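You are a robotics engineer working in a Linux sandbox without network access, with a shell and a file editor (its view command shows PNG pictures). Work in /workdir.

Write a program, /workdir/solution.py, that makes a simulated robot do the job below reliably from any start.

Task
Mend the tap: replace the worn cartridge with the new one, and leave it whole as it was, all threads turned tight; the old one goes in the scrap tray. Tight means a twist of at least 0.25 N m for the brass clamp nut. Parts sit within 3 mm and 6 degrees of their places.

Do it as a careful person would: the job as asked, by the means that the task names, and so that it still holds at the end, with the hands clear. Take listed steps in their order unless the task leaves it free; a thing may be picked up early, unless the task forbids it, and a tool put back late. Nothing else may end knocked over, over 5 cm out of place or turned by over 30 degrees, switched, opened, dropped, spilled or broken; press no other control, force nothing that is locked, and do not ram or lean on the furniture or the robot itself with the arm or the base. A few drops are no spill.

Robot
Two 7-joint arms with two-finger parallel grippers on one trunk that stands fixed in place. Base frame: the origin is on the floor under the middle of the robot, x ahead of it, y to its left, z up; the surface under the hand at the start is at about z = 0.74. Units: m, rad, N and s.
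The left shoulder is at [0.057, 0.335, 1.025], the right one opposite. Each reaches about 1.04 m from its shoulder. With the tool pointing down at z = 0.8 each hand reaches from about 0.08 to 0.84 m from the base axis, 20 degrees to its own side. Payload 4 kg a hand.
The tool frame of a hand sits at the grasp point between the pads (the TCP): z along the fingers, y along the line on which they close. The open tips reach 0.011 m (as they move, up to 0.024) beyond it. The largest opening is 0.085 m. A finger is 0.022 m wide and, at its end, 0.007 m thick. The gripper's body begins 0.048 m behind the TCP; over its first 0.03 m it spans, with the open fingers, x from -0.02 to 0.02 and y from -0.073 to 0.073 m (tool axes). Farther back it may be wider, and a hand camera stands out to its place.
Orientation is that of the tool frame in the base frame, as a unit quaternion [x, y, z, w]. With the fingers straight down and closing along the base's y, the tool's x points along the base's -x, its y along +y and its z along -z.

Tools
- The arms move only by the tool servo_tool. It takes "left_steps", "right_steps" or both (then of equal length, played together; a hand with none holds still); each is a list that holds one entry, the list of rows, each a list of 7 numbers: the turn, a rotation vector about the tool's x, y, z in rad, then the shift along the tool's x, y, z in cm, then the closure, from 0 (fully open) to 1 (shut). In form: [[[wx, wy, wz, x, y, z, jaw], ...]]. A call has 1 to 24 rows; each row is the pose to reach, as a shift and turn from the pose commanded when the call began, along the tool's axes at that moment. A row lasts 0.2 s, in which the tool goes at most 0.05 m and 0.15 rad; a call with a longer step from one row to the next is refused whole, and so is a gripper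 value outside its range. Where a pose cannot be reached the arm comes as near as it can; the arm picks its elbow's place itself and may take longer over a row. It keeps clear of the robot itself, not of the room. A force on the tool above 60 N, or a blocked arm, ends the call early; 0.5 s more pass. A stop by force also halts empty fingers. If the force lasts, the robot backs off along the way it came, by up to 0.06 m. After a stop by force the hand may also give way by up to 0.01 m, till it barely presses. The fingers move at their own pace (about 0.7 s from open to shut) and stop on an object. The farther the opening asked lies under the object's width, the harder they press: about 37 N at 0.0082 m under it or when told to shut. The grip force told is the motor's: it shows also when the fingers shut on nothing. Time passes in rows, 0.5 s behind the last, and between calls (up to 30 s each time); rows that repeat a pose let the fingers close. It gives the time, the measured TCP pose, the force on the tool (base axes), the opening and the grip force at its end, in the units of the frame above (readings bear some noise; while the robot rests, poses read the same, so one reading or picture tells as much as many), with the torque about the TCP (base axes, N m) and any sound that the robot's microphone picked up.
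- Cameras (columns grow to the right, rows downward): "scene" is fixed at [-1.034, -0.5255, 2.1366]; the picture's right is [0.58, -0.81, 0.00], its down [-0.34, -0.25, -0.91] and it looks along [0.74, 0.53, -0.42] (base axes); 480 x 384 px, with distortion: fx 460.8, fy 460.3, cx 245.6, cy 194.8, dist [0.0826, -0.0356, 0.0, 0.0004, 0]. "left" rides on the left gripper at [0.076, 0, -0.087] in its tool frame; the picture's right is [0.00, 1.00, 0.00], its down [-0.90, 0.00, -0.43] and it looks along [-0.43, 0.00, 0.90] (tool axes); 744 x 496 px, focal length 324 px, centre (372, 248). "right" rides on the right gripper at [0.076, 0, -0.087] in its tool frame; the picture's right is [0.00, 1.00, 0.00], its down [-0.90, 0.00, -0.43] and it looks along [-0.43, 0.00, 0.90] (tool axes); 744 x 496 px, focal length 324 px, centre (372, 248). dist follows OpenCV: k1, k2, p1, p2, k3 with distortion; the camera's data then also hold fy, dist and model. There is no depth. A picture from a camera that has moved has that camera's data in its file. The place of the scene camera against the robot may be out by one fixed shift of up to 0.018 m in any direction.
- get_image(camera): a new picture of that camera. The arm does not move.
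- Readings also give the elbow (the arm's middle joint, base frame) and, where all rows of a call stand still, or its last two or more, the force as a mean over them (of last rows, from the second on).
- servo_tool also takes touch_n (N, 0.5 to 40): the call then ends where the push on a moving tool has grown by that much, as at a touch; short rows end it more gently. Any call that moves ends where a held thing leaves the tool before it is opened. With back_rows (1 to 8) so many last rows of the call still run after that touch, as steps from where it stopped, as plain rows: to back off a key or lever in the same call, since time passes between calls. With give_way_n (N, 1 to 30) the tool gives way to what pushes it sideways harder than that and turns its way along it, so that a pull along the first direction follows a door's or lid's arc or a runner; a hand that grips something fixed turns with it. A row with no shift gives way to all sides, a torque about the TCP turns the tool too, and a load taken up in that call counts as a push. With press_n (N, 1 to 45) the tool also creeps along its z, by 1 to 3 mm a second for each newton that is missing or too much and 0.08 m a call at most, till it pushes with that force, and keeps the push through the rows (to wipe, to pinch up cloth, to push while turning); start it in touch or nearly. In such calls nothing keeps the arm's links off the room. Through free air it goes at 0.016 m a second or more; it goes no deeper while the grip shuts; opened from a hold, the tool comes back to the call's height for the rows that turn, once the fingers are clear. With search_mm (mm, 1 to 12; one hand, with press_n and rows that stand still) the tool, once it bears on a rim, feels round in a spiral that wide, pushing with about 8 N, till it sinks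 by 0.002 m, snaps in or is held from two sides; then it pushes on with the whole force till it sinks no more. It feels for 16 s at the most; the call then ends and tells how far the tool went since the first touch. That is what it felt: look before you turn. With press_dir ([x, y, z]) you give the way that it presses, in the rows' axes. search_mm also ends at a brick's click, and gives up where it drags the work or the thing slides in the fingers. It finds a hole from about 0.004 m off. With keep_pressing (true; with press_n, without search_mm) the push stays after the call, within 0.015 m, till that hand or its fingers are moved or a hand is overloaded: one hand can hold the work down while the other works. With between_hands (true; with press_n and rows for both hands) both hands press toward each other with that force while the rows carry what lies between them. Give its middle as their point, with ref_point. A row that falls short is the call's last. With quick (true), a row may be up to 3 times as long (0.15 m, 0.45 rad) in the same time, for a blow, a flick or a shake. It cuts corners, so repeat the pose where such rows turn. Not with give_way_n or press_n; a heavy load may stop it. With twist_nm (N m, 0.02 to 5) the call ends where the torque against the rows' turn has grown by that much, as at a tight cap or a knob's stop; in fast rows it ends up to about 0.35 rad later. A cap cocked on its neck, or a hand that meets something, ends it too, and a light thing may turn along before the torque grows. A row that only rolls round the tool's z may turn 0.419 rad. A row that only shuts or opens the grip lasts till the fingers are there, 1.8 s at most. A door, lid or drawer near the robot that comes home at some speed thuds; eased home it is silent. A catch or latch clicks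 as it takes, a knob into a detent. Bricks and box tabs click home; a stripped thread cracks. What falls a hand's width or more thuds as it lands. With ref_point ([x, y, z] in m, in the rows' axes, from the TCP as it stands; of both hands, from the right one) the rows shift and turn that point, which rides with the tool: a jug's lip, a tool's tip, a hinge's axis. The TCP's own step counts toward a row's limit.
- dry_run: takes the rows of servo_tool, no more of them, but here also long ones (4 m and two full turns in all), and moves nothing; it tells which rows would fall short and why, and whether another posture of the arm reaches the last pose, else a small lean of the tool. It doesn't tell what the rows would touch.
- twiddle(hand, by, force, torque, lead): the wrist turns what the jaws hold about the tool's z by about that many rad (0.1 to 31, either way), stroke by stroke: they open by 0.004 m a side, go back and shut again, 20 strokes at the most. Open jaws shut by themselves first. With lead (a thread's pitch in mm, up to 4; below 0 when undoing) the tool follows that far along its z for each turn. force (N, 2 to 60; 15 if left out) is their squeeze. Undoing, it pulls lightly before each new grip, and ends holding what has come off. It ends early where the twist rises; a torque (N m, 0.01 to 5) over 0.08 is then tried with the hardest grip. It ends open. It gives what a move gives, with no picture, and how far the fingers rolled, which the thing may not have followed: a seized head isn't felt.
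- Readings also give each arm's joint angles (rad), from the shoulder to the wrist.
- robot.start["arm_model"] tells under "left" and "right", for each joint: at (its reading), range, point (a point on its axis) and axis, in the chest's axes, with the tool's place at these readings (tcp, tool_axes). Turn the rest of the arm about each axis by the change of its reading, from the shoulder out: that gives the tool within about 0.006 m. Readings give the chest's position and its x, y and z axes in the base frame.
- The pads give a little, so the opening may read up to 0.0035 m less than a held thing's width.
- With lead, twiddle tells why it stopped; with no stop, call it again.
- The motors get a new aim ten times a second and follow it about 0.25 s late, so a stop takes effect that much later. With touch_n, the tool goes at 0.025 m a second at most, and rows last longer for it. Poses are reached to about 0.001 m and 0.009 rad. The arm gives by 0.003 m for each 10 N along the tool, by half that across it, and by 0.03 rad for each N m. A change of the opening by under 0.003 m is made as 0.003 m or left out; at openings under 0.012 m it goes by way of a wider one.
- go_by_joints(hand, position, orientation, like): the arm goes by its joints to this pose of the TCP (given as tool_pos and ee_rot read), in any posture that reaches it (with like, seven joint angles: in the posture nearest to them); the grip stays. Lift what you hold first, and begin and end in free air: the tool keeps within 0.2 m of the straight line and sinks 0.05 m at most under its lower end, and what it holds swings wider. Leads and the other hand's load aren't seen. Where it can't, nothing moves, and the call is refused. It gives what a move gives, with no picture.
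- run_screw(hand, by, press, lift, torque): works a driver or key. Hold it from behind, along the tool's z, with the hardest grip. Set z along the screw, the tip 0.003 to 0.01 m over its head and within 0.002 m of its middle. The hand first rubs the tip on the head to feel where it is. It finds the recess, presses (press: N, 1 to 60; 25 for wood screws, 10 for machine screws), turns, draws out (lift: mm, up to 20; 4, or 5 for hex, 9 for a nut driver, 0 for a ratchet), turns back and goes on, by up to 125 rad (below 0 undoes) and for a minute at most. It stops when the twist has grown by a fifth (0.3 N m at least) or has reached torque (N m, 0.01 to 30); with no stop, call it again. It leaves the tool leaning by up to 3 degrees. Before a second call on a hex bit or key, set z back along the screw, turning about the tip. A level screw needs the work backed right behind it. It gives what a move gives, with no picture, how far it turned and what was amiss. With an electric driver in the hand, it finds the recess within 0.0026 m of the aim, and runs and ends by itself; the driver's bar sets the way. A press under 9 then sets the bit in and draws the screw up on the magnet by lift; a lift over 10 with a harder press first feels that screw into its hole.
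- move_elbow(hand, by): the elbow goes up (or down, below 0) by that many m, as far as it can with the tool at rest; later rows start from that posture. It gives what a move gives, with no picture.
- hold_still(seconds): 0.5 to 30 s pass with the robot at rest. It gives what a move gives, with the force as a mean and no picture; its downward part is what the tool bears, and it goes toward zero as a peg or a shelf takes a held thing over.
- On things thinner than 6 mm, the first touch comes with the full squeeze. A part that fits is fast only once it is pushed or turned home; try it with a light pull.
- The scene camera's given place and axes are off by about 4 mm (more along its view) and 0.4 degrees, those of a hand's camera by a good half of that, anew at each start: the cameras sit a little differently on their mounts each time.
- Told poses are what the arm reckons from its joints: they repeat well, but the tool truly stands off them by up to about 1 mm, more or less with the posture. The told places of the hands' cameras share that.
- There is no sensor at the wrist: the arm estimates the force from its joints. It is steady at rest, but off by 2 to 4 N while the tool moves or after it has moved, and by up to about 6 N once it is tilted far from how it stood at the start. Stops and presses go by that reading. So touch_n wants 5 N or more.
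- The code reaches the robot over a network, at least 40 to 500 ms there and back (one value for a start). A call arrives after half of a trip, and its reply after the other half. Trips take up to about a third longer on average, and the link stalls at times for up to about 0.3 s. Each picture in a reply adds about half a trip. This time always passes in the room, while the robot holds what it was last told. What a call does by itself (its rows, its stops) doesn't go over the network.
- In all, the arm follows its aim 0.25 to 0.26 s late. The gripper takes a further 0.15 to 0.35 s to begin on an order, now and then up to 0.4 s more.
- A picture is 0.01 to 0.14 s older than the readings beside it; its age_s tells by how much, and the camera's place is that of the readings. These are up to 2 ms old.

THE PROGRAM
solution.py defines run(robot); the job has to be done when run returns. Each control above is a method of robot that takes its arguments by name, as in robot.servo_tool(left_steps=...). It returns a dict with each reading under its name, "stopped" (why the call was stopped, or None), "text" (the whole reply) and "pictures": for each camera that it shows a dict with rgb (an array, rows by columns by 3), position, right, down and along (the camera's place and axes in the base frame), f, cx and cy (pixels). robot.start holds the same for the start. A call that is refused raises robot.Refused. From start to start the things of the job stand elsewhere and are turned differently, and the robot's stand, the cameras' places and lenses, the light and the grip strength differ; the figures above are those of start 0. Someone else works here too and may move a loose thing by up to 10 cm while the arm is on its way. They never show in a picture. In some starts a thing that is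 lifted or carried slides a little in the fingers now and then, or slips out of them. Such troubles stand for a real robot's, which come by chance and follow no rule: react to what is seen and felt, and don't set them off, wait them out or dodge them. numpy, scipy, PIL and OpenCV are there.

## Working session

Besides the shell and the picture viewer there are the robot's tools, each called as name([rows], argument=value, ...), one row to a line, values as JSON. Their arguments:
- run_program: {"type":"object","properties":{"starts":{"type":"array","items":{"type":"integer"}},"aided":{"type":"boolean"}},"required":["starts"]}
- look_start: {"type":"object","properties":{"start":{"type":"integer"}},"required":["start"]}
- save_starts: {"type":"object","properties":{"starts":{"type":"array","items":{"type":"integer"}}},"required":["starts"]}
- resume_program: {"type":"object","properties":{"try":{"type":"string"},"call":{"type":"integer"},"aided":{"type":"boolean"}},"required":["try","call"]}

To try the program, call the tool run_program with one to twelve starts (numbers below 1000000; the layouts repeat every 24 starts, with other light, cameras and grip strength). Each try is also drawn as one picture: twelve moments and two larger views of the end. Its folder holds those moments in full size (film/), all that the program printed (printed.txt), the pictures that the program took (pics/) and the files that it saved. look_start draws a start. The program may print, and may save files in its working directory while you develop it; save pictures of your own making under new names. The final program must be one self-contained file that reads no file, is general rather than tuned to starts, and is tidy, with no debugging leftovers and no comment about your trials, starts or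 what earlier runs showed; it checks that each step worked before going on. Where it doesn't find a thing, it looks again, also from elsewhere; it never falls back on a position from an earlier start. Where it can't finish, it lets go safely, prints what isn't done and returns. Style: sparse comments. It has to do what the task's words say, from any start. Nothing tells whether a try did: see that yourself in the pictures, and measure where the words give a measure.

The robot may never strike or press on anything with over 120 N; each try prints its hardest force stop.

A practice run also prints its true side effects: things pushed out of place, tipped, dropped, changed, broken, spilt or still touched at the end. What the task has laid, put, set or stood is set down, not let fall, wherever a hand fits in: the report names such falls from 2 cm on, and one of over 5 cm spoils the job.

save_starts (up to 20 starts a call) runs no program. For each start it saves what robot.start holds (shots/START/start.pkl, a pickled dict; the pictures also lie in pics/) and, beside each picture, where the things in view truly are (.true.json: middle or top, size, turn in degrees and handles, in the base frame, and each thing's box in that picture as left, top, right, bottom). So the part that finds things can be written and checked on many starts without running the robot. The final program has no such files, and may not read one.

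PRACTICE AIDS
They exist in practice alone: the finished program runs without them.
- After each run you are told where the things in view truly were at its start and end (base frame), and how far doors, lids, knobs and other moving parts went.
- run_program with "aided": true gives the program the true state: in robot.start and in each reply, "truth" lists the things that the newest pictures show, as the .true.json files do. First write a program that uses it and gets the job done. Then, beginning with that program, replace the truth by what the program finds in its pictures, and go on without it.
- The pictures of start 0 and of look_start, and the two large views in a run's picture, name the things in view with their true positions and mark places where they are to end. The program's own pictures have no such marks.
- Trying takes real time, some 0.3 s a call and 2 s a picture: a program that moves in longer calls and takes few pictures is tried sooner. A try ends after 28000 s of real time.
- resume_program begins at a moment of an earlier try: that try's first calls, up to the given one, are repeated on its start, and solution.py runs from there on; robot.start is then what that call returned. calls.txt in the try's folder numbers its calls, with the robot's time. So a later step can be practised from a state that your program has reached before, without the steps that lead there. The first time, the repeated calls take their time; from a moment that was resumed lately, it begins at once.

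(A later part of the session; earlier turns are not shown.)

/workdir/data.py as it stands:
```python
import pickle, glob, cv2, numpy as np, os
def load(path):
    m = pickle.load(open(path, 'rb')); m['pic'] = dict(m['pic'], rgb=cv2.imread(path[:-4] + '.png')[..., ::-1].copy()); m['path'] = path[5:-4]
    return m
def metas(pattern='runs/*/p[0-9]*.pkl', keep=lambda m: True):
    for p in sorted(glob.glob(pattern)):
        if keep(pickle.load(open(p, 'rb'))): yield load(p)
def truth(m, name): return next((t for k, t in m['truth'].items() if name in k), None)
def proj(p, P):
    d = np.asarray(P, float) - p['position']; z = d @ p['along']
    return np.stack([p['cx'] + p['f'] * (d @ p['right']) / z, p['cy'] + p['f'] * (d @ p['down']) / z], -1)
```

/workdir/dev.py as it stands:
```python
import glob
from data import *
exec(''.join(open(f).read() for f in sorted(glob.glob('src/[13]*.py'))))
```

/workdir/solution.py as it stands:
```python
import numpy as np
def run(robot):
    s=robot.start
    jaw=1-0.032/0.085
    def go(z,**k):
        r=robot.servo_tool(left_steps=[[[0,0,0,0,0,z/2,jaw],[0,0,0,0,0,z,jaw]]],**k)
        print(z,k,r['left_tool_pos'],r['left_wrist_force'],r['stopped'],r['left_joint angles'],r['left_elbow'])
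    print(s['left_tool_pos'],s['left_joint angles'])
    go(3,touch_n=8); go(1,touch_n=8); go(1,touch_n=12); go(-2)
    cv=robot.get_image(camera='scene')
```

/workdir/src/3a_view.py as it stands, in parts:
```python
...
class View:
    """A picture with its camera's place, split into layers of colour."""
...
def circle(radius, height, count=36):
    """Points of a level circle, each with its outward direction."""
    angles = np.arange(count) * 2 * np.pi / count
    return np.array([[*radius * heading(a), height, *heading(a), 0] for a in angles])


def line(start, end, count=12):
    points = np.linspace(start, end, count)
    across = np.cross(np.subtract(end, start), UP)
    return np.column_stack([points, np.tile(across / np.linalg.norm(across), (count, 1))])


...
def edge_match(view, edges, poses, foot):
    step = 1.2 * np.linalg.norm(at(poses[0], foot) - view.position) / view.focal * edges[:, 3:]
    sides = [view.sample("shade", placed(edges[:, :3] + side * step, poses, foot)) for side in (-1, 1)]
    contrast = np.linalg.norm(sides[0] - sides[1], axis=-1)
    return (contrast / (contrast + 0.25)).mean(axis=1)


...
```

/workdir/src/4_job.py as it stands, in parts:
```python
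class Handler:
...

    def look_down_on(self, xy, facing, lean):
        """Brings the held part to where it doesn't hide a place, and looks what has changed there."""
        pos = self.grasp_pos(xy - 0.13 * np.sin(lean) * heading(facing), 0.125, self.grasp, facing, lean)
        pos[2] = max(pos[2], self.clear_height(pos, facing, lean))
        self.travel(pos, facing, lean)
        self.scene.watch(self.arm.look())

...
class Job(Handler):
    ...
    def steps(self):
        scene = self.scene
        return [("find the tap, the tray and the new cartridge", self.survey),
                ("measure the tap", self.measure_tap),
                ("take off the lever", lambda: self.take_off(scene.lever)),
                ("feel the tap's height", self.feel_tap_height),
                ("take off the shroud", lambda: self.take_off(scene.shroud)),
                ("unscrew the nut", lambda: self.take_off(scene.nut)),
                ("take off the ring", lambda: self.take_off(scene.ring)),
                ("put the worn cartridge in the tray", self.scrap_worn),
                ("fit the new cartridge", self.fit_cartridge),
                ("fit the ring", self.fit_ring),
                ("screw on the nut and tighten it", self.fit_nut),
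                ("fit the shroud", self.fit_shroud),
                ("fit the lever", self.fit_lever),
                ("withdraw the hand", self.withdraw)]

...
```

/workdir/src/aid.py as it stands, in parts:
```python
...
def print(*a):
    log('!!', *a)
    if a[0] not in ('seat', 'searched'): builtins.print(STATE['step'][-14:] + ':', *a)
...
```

View /workdir/v/a.png

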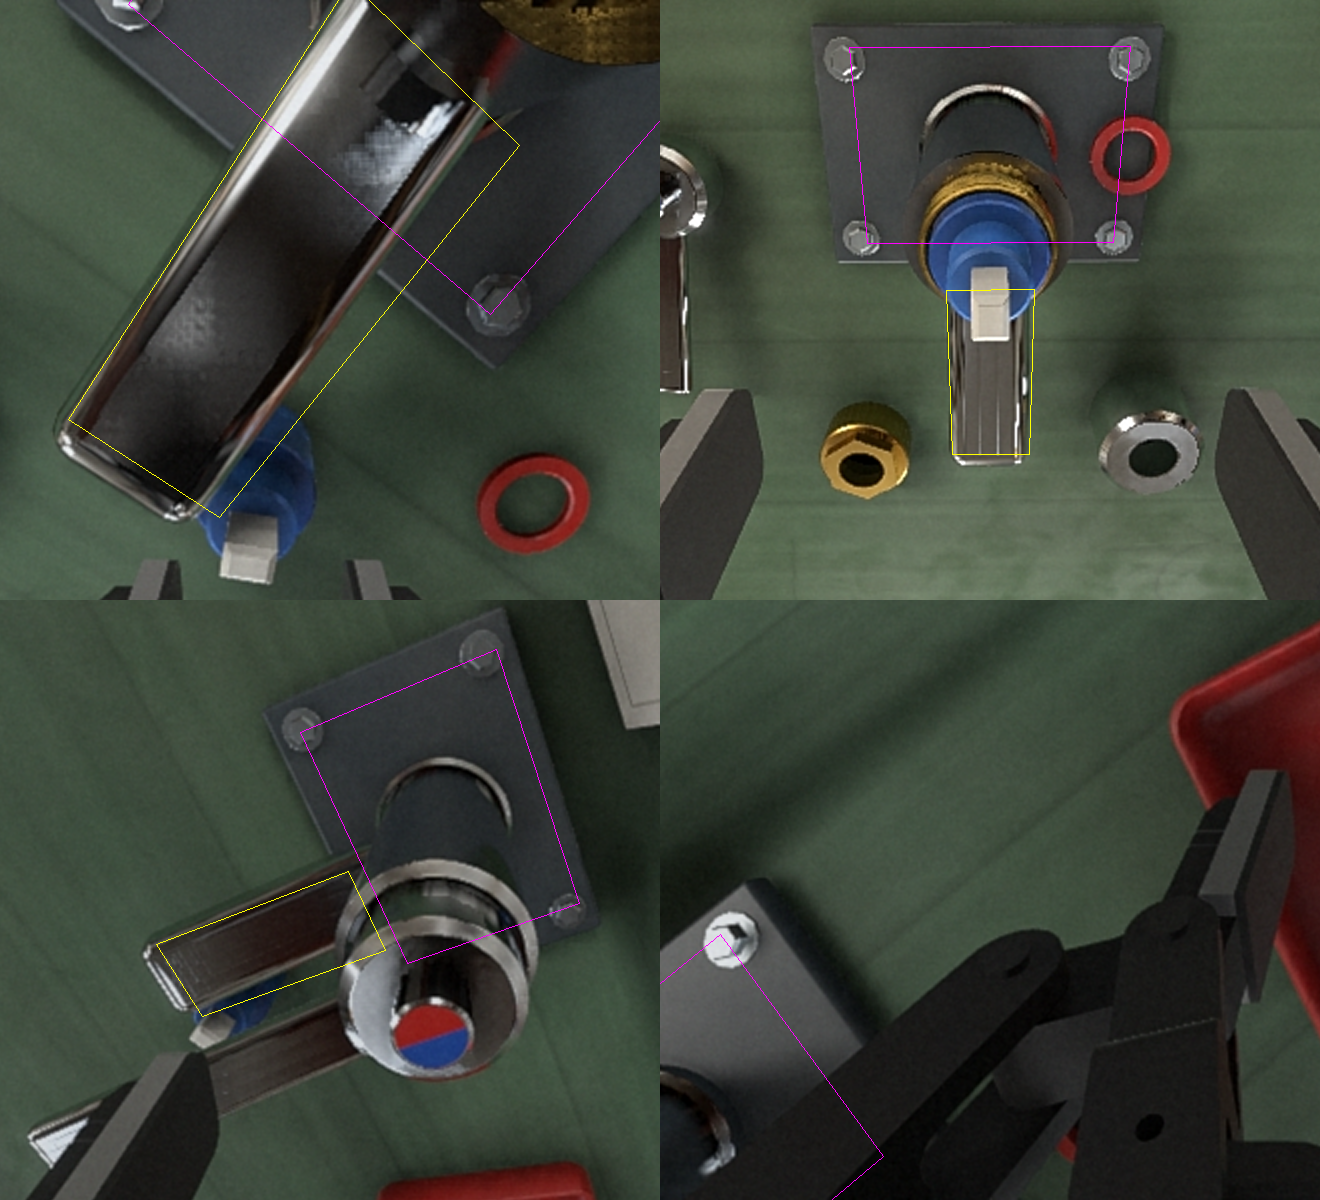

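```bash
cd /workdir && cat > t_spout.py <<'E'
from dev import *
ms=[m for m in metas('runs/044*/p*.pkl',lambda m:m['tap'][0] is not None and 'measure' in m['step'] or (m['who'] in('pick','look_down_on') and 'take off the lever' not in m['step']))]
vs=[(View(m['pic'],-Rotation.from_quat(m['quat']).apply(m['err'])),np.array([[*np.round(m['tap'][0]/0.005)*0.005,np.round(m['tap'][1]/np.pi)*np.pi]])) for m in ms]
def score(E):
    return np.mean([edge_match(v,E,p,0)[0] for v,p in vs if ((at(p[0],0.05)-v.position)@v.axes[2])>0.1])
def best(make,*grids):
    import itertools
    r=sorted(((score(make(*g)),*g) for g in itertools.product(*grids)),reverse=True)[:3]; print(np.round(r,4).tolist())
best(lambda l,z:line((l,-0.009,z),(l,0.009,z)),np.arange(0.1,0.13,0.002),np.arange(0.07,0.11,0.002))
best(lambda w,z:np.vstack([line((0.095,s*w,z),(0.108,s*w,z),6) for s in(-1,1)]),np.arange(0.009,0.018,0.001),np.arange(0.07,0.11,0.002))
best(lambda w,z:np.vstack([line((0.04,s*w,z),(0.055,s*w,z),6) for s in(-1,1)]),np.arange(0.009,0.018,0.001),np.arange(0.06,0.11,0.002))
best(lambda w,z:np.vstack([line((-0.04,s*w,z),(0.04,s*w,z)) for s in(-1,1)]),np.arange(0.07,0.08,0.001),np.arange(0.004,0.012,0.002))
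best(lambda w,z:np.vstack([line((s*w,-0.06,z),(s*w,0.06,z)) for s in(-1,1)]),np.arange(0.05,0.06,0.001),np.arange(0.004,0.012,0.002))
best(lambda r,z:circle(r,z),np.arange(0.024,0.036,0.001),np.arange(0.008,0.022,0.002))
E
python t_spout.py
```

```text
[[0.3883, 0.11, 0.086], [0.3812, 0.114, 0.082], [0.3747, 0.112, 0.086]]
[[0.3278, 0.014, 0.08], [0.3277, 0.015, 0.08], [0.3276, 0.015, 0.078]]
[[0.3469, 0.011, 0.072], [0.3448, 0.014, 0.068], [0.3391, 0.014, 0.066]]
[[0.2491, 0.075, 0.008], [0.2486, 0.074, 0.006], [0.2353, 0.075, 0.006]]
[[0.2491, 0.054, 0.006], [0.2421, 0.055, 0.006], [0.2406, 0.055, 0.004]]
[[0.3011, 0.029, 0.014], [0.3006, 0.028, 0.01], [0.298, 0.028, 0.012]]
```

```bash
cd /workdir && ls && wc -l src/* && cat build.sh && cat src/1_base.py && cat src/3a_view.py
```

```text
build.sh
data.py
dev.py
ed.py
exp.sh
layouts.py
lib0.py
mont.py
old_job.py
pics
runs
sec.sh
shots
solution.py
src
start0
t1.py
t2.py
t3.py
t4.py
t5.py
t6.py
t7.py
t_bias.py
t_spout.py
t_stem.py
tr.sh
v
  106 src/1_base.py
  169 src/2_arm.py
   93 src/3a_view.py
   81 src/3b_shapes.py
  148 src/3c_eyes.py
  634 src/4_job.py
  136 src/aid.py
 1367 total
#!/bin/bash
cd /workdir
case $1 in
 aid) cat src/1_base.py src/3a_view.py src/3b_shapes.py src/3c_eyes.py src/2_arm.py src/4_job.py src/aid.py > solution.py;;
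 final) cat src/1_base.py src/3a_view.py src/3b_shapes.py src/3c_eyes.py src/2_arm.py src/4_job.py > solution.py;;
esac
python -c "import ast;ast.parse(open('solution.py').read())"; python -m pyflakes solution.py 2>/dev/null
"""Replaces the worn cartridge of a mixer tap, using the hand cameras and touch."""
from dataclasses import dataclass

import cv2
import numpy as np
from scipy.spatial.transform import Rotation

TABLE = 0.74
FULL_OPENING = 0.085
ARM_LENGTH = 0.735
WRIST_TO_TCP = 0.3095
UP = np.array([0.0, 0.0, 1.0])

# Heights above the table.
BODY_TOP = 0.124
STEM_TOP = 0.167
BUTTON_TOP = 0.185
TRAY_FLOOR = 0.004
TRAY_RIM = 0.028
LEAFLET_HEIGHT = 0.265
LEAFLET_RUN = 0.147
LEAFLET_HALF = (0.0965, 0.21)

THREAD_LEAD = 0.0015 / (2 * np.pi)
THREAD_ANGLE = 6 * np.pi
GOOD_MATCH = 0.34
LEANS = (0.0, 0.15, 0.3, 0.45, 0.6, 0.75)


class Failure(Exception):
    """A step did not work."""


def wrap(angle, period=2 * np.pi):
    return (angle + period / 2) % period - period / 2


def heading(angle):
    return np.array([np.cos(angle), np.sin(angle)])


def at(xy, height):
    return np.array([xy[0], xy[1], TABLE + height])


def steps_between(start, end, step=0.03):
    count = int(np.ceil(np.linalg.norm(end - start) / step - 0.01))
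    return [start + (end - start) * (k + 1) / count for k in range(count)]


def frame(facing, lean=0.0):
    """Tool pointing down, its camera toward `facing`, its tips leaning that way by `lean`."""
    x = np.append(heading(facing) * np.cos(lean), np.sin(lean))
    z = np.append(heading(facing) * np.sin(lean), -np.cos(lean))
    return Rotation.from_matrix(np.column_stack([x, np.cross(z, x), z]))


def tip_length(opening):
    """How far the finger tips reach beyond the TCP."""
    return np.sqrt(0.0569 ** 2 - (opening / 2 - 0.0064) ** 2) - 0.0333


def hand_points(opening):
    """Points on the hand's outline, in the tool frame."""
    half, tip = opening / 2, tip_length(opening)
    knuckle = 0.063 + 0.12 * opening
    slabs = [((-0.011, 0.011), (half, half + 0.007), (tip, tip - 0.015)),
             ((-0.013, 0.013), (half + 0.018,), (tip - 0.035,)),
             ((-0.02, 0.02), ((half + 0.018 + knuckle) / 2,), (-0.03,)),
             ((-0.02, 0.02), (0.03, knuckle), (-0.05, -0.08)),
             ((-0.057, 0.06, 0.08, 0.1), (0.0, 0.022), (-0.082, -0.12)),
             ((-0.045, 0.045, 0.085), (0.0, 0.045), (-0.15, -0.2)),
             ((-0.05, 0.05), (0.05,), (-0.25, -0.31))]
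    return np.array([(x, side * y, z) for xs, ys, zs in slabs
                     for x in xs for y in ys for z in zs for side in (-1, 1)])


@dataclass
class Block:
    """An obstacle standing on the table: a rounded rectangle whose top may slope along its yaw."""
    xy: np.ndarray
    top: float
    radius: float = 0.0
    yaw: float = 0.0
    half: tuple = (0.0, 0.0)
    slope: float = 0.0

    def local(self, points):
        along = heading(self.yaw)
        offset = points[..., :2] - self.xy
        return offset @ along, offset @ np.array([-along[1], along[0]])

    def distance(self, points):
        u, v = self.local(points)
        return np.hypot(np.maximum(abs(u) - self.half[0], 0),
                        np.maximum(abs(v) - self.half[1], 0)) - self.radius

    def height(self, points, margin=0.0):
        from_front = np.maximum(self.half[0] - self.local(points)[0] + margin, 0)
        return TABLE + (np.minimum(self.top, self.slope * from_front) if self.slope else self.top)

    def gap(self, points):
        above = (points[..., 2] - self.height(points)) / np.hypot(1, self.slope)
        return np.maximum(self.distance(points), above)




def ramp(value, low, high):
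    return np.clip((value - low) / (high - low), 0, 1)


class View:
    """A picture with its camera's place, split into layers of colour."""

    def __init__(self, picture, offset=np.zeros(3)):
        self.position = np.array(picture["position"]) + offset
        self.axes = np.array([picture["right"], picture["down"], picture["along"]])
        self.focal, self.centre = picture["f"], np.array([picture["cx"], picture["cy"]])
        rgb = np.log(cv2.GaussianBlur(picture["rgb"].astype(np.float32), (0, 0), 0.8) + 6)
        red, blue, light = rgb[..., 0] - rgb[..., 1], rgb[..., 2] - rgb[..., 1], rgb[..., 1]
        # The table serves as the reference for colour cast and brightness.
        green = (abs(red + blue + 0.4) < 0.15) & (abs(red - blue) < 0.35)
        if green.any():
            red, blue = red - np.median(red[green]) - 0.2, blue - np.median(blue[green]) - 0.2
            light = light - np.median(light[green])
        table = ramp(np.hypot(red + 0.2, blue + 0.2), 0.13, 0.08)
        grey = ramp(np.hypot(red, blue + 0.06), 0.2, 0.12) * (1 - table)
        is_red = ramp(red, 0.3, 0.6) * ramp(blue, -0.55, -0.35)
        is_blue = ramp(blue - red, 0.3, 0.6) * ramp(blue, 0.05, 0.2)
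        self.layers = {
            "shade": np.exp((rgb - np.median(rgb[..., 1])) / 2),
            "table": table,
            "metal": np.maximum(grey, ramp(light, -0.6, -1.0) * (1 - is_red)),
            "paper": grey * ramp(light, -0.15, 0.15),
            "red": is_red,
            "not red": 1 - is_red,
            "blue": is_blue,
            "button": np.maximum(is_red, is_blue),
            "brass": ramp(blue, -0.35, -0.5) * ramp(red, -0.05, 0.08),
            "tan": ramp(red, 0.03, 0.1) * ramp(red, 0.6, 0.45) * ramp(blue, -0.08, -0.14) * ramp(blue, -0.55, -0.42),
        }

    def sample(self, layer, points):
        """The layer where these points of the room show; nothing outside the picture."""
        seen = (points - self.position) @ self.axes.T
        pixels = self.centre + self.focal * seen[..., :2] / np.maximum(seen[..., 2:], 1e-3)
        flat = np.clip(pixels, -9, 9999).reshape(-1, 2).astype(np.float32)
        padded = np.pad(flat, ((0, -len(flat) % 1024), (0, 0))).reshape(-1, 1024, 2)
        image = self.layers[layer]
        border = cv2.BORDER_REPLICATE if layer == "shade" else cv2.BORDER_CONSTANT
        values = cv2.remap(image, padded, None, cv2.INTER_LINEAR, borderMode=border)
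        return values.reshape(-1, *image.shape[2:])[:len(flat)].reshape(points.shape[:-1] + image.shape[2:])


def circle(radius, height, count=36):
    """Points of a level circle, each with its outward direction."""
    angles = np.arange(count) * 2 * np.pi / count
    return np.array([[*radius * heading(a), height, *heading(a), 0] for a in angles])


def line(start, end, count=12):
    points = np.linspace(start, end, count)
    across = np.cross(np.subtract(end, start), UP)
    return np.column_stack([points, np.tile(across / np.linalg.norm(across), (count, 1))])


def polygon(sides, apothem, height, count=6):
    half = 0.8 * apothem * np.tan(np.pi / sides)
    side = line((apothem, -half, height), (apothem, half, height), count)
    turns = [Rotation.from_euler("z", 2 * np.pi * k / sides) for k in range(sides)]
    return np.vstack([np.hstack([turn.apply(side[:, :3]), turn.apply(side[:, 3:])]) for turn in turns])


def placed(points, poses, foot):
    """Points of a thing in the base frame, for each of its poses (x, y, yaw)."""
    cos, sin = np.cos(poses[:, 2:]), np.sin(poses[:, 2:])
    x, y, z = points[:, :3].T
    return np.stack([poses[:, :1] + cos * x - sin * y, poses[:, 1:2] + sin * x + cos * y,
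                     TABLE + foot + z + 0 * cos], axis=-1)


def edge_match(view, edges, poses, foot):
    step = 1.2 * np.linalg.norm(at(poses[0], foot) - view.position) / view.focal * edges[:, 3:]
    sides = [view.sample("shade", placed(edges[:, :3] + side * step, poses, foot)) for side in (-1, 1)]
    contrast = np.linalg.norm(sides[0] - sides[1], axis=-1)
    return (contrast / (contrast + 0.25)).mean(axis=1)


def climb(score, pose, span, turn=0.0):
    """The best pose within about `span` and `turn` of the given one, and its score."""
    for _ in range(3):
        shifts = np.linspace(-span, span, 17)
        for steps in ((shifts, shifts, 0), (0, 0, np.linspace(-turn, turn, 61))):
            poses = pose + np.stack(np.meshgrid(*steps), axis=-1).reshape(-1, 3)
            scores = score(poses)
            pose = poses[scores.argmax()]
        span, turn = span / 3, turn / 3
    return pose, scores.max()
```

```bash
cd /workdir && cat src/3b_shapes.py && cat src/3c_eyes.py
```

```text
@dataclass(frozen=True)
class Shape:
    """How a thing looks: patches of colour (the first is the same at any yaw) and edges."""
    patches: tuple
    edges: np.ndarray
    period: float = 0.0

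    def colour_match(self, view, poses, foot, count=None):
        return np.min([view.sample(layer, placed(points, poses, foot)).mean(axis=1)
                       for layer, points in self.patches[:count]], axis=0)

    def match(self, view, poses, foot):
        return edge_match(view, self.edges, poses, foot) * ramp(self.colour_match(view, poses, foot), 0.0, 0.5)

    def fit(self, view, pose, foot, span, turn):
        """The pose that fits the picture best near the given one, and how well it does."""
        return climb(lambda poses: self.match(view, poses, foot), np.asarray(pose), span, min(turn, self.period / 2))

    def find(self, view, spots, foot):
        """Searches all these spots."""
        poses = np.column_stack([spots, np.zeros(len(spots))])
        poses = poses[self.colour_match(view, poses, foot, 1) > 0.5] if len(poses) else poses
        if not len(poses):
            return None, 0.0
        poses = np.vstack([poses + (0, 0, yaw) for yaw in np.arange(0, self.period + 0.01, 0.26)])
        scores, fits = self.colour_match(view, poses, foot), [(None, 0.0)]
        while scores.max() > 0.35 and len(fits) < 5:
            best = poses[scores.argmax()]
            fits.append(self.fit(view, best, foot, 0.008, 0.8))
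            scores[np.linalg.norm(poses[:, :2] - best[:2], axis=1) < 0.015] = 0
        return max(fits, key=lambda fit: fit[1])


def circles(*sizes, count=36):
    return np.vstack([circle(radius, height, count) for radius, height in sizes])


def rectangle(length, width, height):
    corners = [(x * length / 2, y * width / 2, height) for x, y in ((1, 1), (-1, 1), (-1, -1), (1, -1))]
    return np.vstack([line(corners[k - 1], corners[k])[1:-1] for k in range(4)])


def cartridge_shape(colour):
    return Shape(((colour, circles((0.015, 0.036), (0.012, 0.02), count=12)),),
                 np.vstack([circles((0.0175, 0.036), (0.0115, 0.055)),
                            rectangle(0.012, 0.009, 0.072), rectangle(0.012, 0.009, 0.056)]), np.pi)


LEVER_SHAPE = Shape(
    (("button", circle(0.004, 0.035, 8)), ("metal", circle(0.015, 0.024, 16)),
     ("blue", circle(0.002, 0.035, 4) + (0, 0.004, 0, 0, 0, 0)), ("red", circle(0.002, 0.035, 4) - (0, 0.004, 0, 0, 0, 0))),
    np.vstack([circles((0.008, 0.035), (0.009, 0.033), (0.01875, 0.024), (0.02175, 0.019), count=28),
               line((-0.007, 0, 0.035), (0.007, 0, 0.035))]
              + [line((0.028, side * y, z), (0.095, side * y, z + 0.0145))
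                 for side in (-1, 1) for y, z in ((0.0085, 0.0175), (0.007, 0.0205))]), 2 * np.pi)
SHROUD_SHAPE = Shape((("metal", circles((0.016, 0.04), (0.021, 0.04), count=12)), ("table", circle(0.034, 0.04, 16))),
                     circles((0.0125, 0.04), (0.02375, 0.04), (0.02675, 0.036)))
NUT_SHAPE = Shape((("brass", circle(0.0155, 0.029, 16)),),
                  np.vstack([circles((0.01175, 0.029), (0.0235, 0.021)), polygon(6, 0.018, 0.029)]), np.pi / 3)
RING_SHAPE = Shape((("red", circle(0.0148, 0.005, 16)), ("not red", circle(0.005, 0.005, 8))),
                   circles((0.01175, 0.0033), (0.01775, 0.0033)))
TRAY_SHAPE = Shape((("red", circles((0.02, 0.028), (0.04, 0.028), count=12)), ("red", rectangle(0.12, 0.09, 0.028)),
                    ("not red", rectangle(0.15, 0.12, 0.028))), rectangle(0.13, 0.1, 0.028), np.pi)


def leaflet_match(views, poses):
    """How well the leaning leaflet, standing at these poses, explains the pictures."""
    def board(across, up):
        return np.array([(LEAFLET_HALF[0] - LEAFLET_RUN * t, y, LEAFLET_HEIGHT * t) for y in across for t in up])
    across, up = np.linspace(-0.2, 0.2, 9), np.linspace(0.03, 0.97, 7)
    inside = np.vstack([board(across, up), board(across, [0.03]), board([-0.2, 0.2], up)])
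    outside = np.vstack([board(across, [0.0]) + (gap, 0, 0) for gap in (0.008, 0.016, 0.024)]
                        + [board([-0.22, 0.22, -0.23, 0.23], up)])
    score = np.zeros(len(poses))
    for view in views:
        for points, paper, table in ((inside, 1, -3), (outside, -1, 1)):
            points = placed(points, poses, 0.0)
            score += (paper * view.sample("paper", points) + table * view.sample("table", points)).mean(axis=1)
    return score


class TableMap:
    """Where the table is and where it has been seen bare."""
    CELL = 0.004

    def __init__(self, views):
        self.cells = np.stack(np.meshgrid(np.arange(0.15, 1.15, self.CELL), np.arange(-0.8, 0.8, self.CELL)), axis=-1)
        points = np.dstack([self.cells, np.full(self.cells.shape[:2], TABLE)])
        bare = np.max([view.sample("table", points) for view in views], axis=0) > 0.5
        count, labels, stats, _ = cv2.connectedComponentsWithStats(
            cv2.morphologyEx(bare.astype(np.uint8), cv2.MORPH_OPEN, np.ones((3, 3))))
        if count < 2:
            raise Failure("the table is not in sight")
        bare = (labels == 1 + stats[1:, cv2.CC_STAT_AREA].argmax()).astype(np.uint8)
        self.room = cv2.distanceTransform(np.pad(bare, 1), cv2.DIST_L2, 5)[1:-1, 1:-1] * self.CELL
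        self.inside = cv2.fillConvexPoly(np.zeros_like(bare), cv2.convexHull(cv2.findNonZero(bare)), 1) > 0

    def spots(self):
        return self.cells[self.inside]

    def bare_spots(self, room):
        return self.cells[::2, ::2][self.room[::2, ::2] > room]

    def find_leaflet(self, views):
        spots = self.cells[::4, ::4][(self.inside & (self.room == 0))[::4, ::4]]
        poses = np.vstack([np.column_stack([spots, np.full(len(spots), yaw)]) for yaw in np.arange(0, 6.28, 0.15)])
        best = poses[leaflet_match(views, poses).argmax()]
        pose, score = climb(lambda poses: leaflet_match(views, poses), best, 0.03, 0.15)
        if score > 0.4 * len(views):
            return Block(pose[:2], LEAFLET_HEIGHT, 0.005, pose[2], LEAFLET_HALF, LEAFLET_HEIGHT / LEAFLET_RUN)
        return None


@dataclass(frozen=True)
class Grasp:
    rise: float     # of the TCP above the part's foot
    width: float
    opening: float


NECK = Grasp(0.062, 0.023, 0.042)
BARREL = Grasp(0.038, 0.035, 0.056)
STEM = Grasp(0.0805, 0.0105, 0.032)


@dataclass(eq=False)
class Part:
    name: str
    shape: Shape
    radius: float
    height: float
    seat: float = 0.0   # of its foot above the table when it is in the tap
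    grasp: Grasp = None
    ledge: tuple = None     # height above its foot and opening at which the finger tips rest on it
    place: str = "tap"
    xy: np.ndarray = None
    yaw: float = 0.0
    facing: float = 0.0     # of the hand when it last gripped or left the part


class Scene:
    """What is known about the things on the table."""

    def __init__(self):
        self.lever = Part("lever", LEVER_SHAPE, 0.022, 0.035, 0.150, Grasp(0.026, 0.044, 0.064), (0.024, 0.023))
        self.shroud = Part("shroud", SHROUD_SHAPE, 0.027, 0.040, 0.110, Grasp(0.032, 0.054, 0.076), (0.04, 0.033))
        self.nut = Part("nut", NUT_SHAPE, 0.024, 0.029, 0.116, Grasp(0.025, 0.048, 0.068), (0.029, 0.028))
        self.ring = Part("ring", RING_SHAPE, 0.0176, 0.005, 0.130, Grasp(0.0215, 0.035, 0.045), (0.005, 0.028))
        self.worn = Part("worn cartridge", cartridge_shape("tan"), 0.0175, 0.073, 0.094, NECK, (0.073, 0.0))
        self.new = Part("new cartridge", cartridge_shape("blue"), 0.0175, 0.073, 0.094, STEM, (0.073, 0.0), "unknown")
        self.tray = Part("scrap tray", TRAY_SHAPE, 0.0, TRAY_RIM, place="unknown")
        self.parts = [self.lever, self.shroud, self.nut, self.ring, self.worn, self.new, self.tray]
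        self.table = self.leaflet = self.tap_xy = self.tap_yaw = None

    def tap_top(self):
        return max([BODY_TOP] + [part.seat + part.height for part in self.parts if part.place == "tap"])

    def fixtures(self):
        blocks = [self.leaflet] if self.leaflet else []
        if self.tap_xy is not None:
            spout = self.tap_xy + 0.045 * heading(self.tap_yaw)
            blocks += [Block(self.tap_xy, self.tap_top(), 0.027),
                       Block(self.tap_xy, 0.014, 0.0, self.tap_yaw, (0.045, 0.06)),
                       Block(spout, 0.09, 0.016, self.tap_yaw, (0.045, 0.0))]
            if self.lever.place == "tap":
                blocks.append(Block(spout, BUTTON_TOP, 0.01, self.tap_yaw, (0.05, 0.0)))
        return blocks

    def block_of(self, part):
        if part is self.tray:
            return Block(part.xy, part.height, 0.0, part.yaw, (0.065, 0.05))
        return Block(part.xy, part.height + TRAY_FLOOR, part.radius)

    def blocks(self, ignore=()):
        blocks = self.fixtures()
        for part in self.parts:
            if part.place in ("table", "tray") and part not in ignore:
                blocks.append(self.block_of(part))
                if part is self.lever:
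                    blocks.append(Block(part.xy + 0.05 * heading(part.yaw), 0.037, 0.01, part.yaw, (0.045, 0.0)))
        return blocks

    def room(self, spots, ignore=()):
        return np.min([block.distance(spots) for block in self.blocks(ignore)], axis=0)

    def in_tray(self, xy):
        return self.tray.place == "table" and self.block_of(self.tray).distance(xy) <= 0

    def sight(self, part, views, foot=0.0, within=None):
        """Looks for a thing in these pictures and notes where it is, if it is found."""
        spots = self.table.spots()
        if within:
            spots = spots[np.linalg.norm(spots - part.xy, axis=1) < within]
        tops = np.column_stack([spots, np.full(len(spots), TABLE + foot + part.height)])
        fits = []
        for view in views:
            rays = tops[:, None] + np.linspace(0, 0.7, 24)[:, None] * (view.position - tops[:, None])
            in_sight = np.ones(len(spots), bool)
            for block in self.blocks([part, self.tray] + [self.worn] * (part is self.tray)):
                in_sight &= block.gap(rays).min(axis=1) > 0
            fits.append(part.shape.find(view, spots[in_sight], foot))
        pose, score = max(fits, key=lambda fit: fit[1])
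        if score > GOOD_MATCH:
            part.xy, part.yaw = pose[:2], pose[2]
        return score > GOOD_MATCH

    def watch(self, view):
        """Follows the loose things in this picture, in case one has been moved."""
        for part in self.parts:
            if part.place == "table":
                self.sight(part, [view], within=0.12)

    def free_spot(self, holds, near, tail=None):
        """A bare place in easy reach for each (arm, facing, lean), with room for a lever's arm along `tail`."""
        spots = self.table.bare_spots(0.05)
        room = self.room(spots)
        if tail is not None:
            for length in (0.05, 0.1):
                room = np.minimum(room, self.room(spots + length * heading(tail)) + 0.02)
        points = np.column_stack([spots, np.full(len(spots), TABLE + 0.2)])
        spares = np.array([arm.spare_reach(points, facing, lean) for arm, facing, lean in holds])
        spare = spares.min(axis=0)
        score = 5 * np.minimum(room, 0.085) + 2 * np.minimum(spare, 0.11) - np.linalg.norm(spots - near, axis=1)
        usable = (room > 0.055) & (spare > 0.015) & (spares.max(axis=0) < 0.36)
        if not usable.any():
            raise Failure("there is no free place on the table")
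        return spots[usable][score[usable].argmax()]
```

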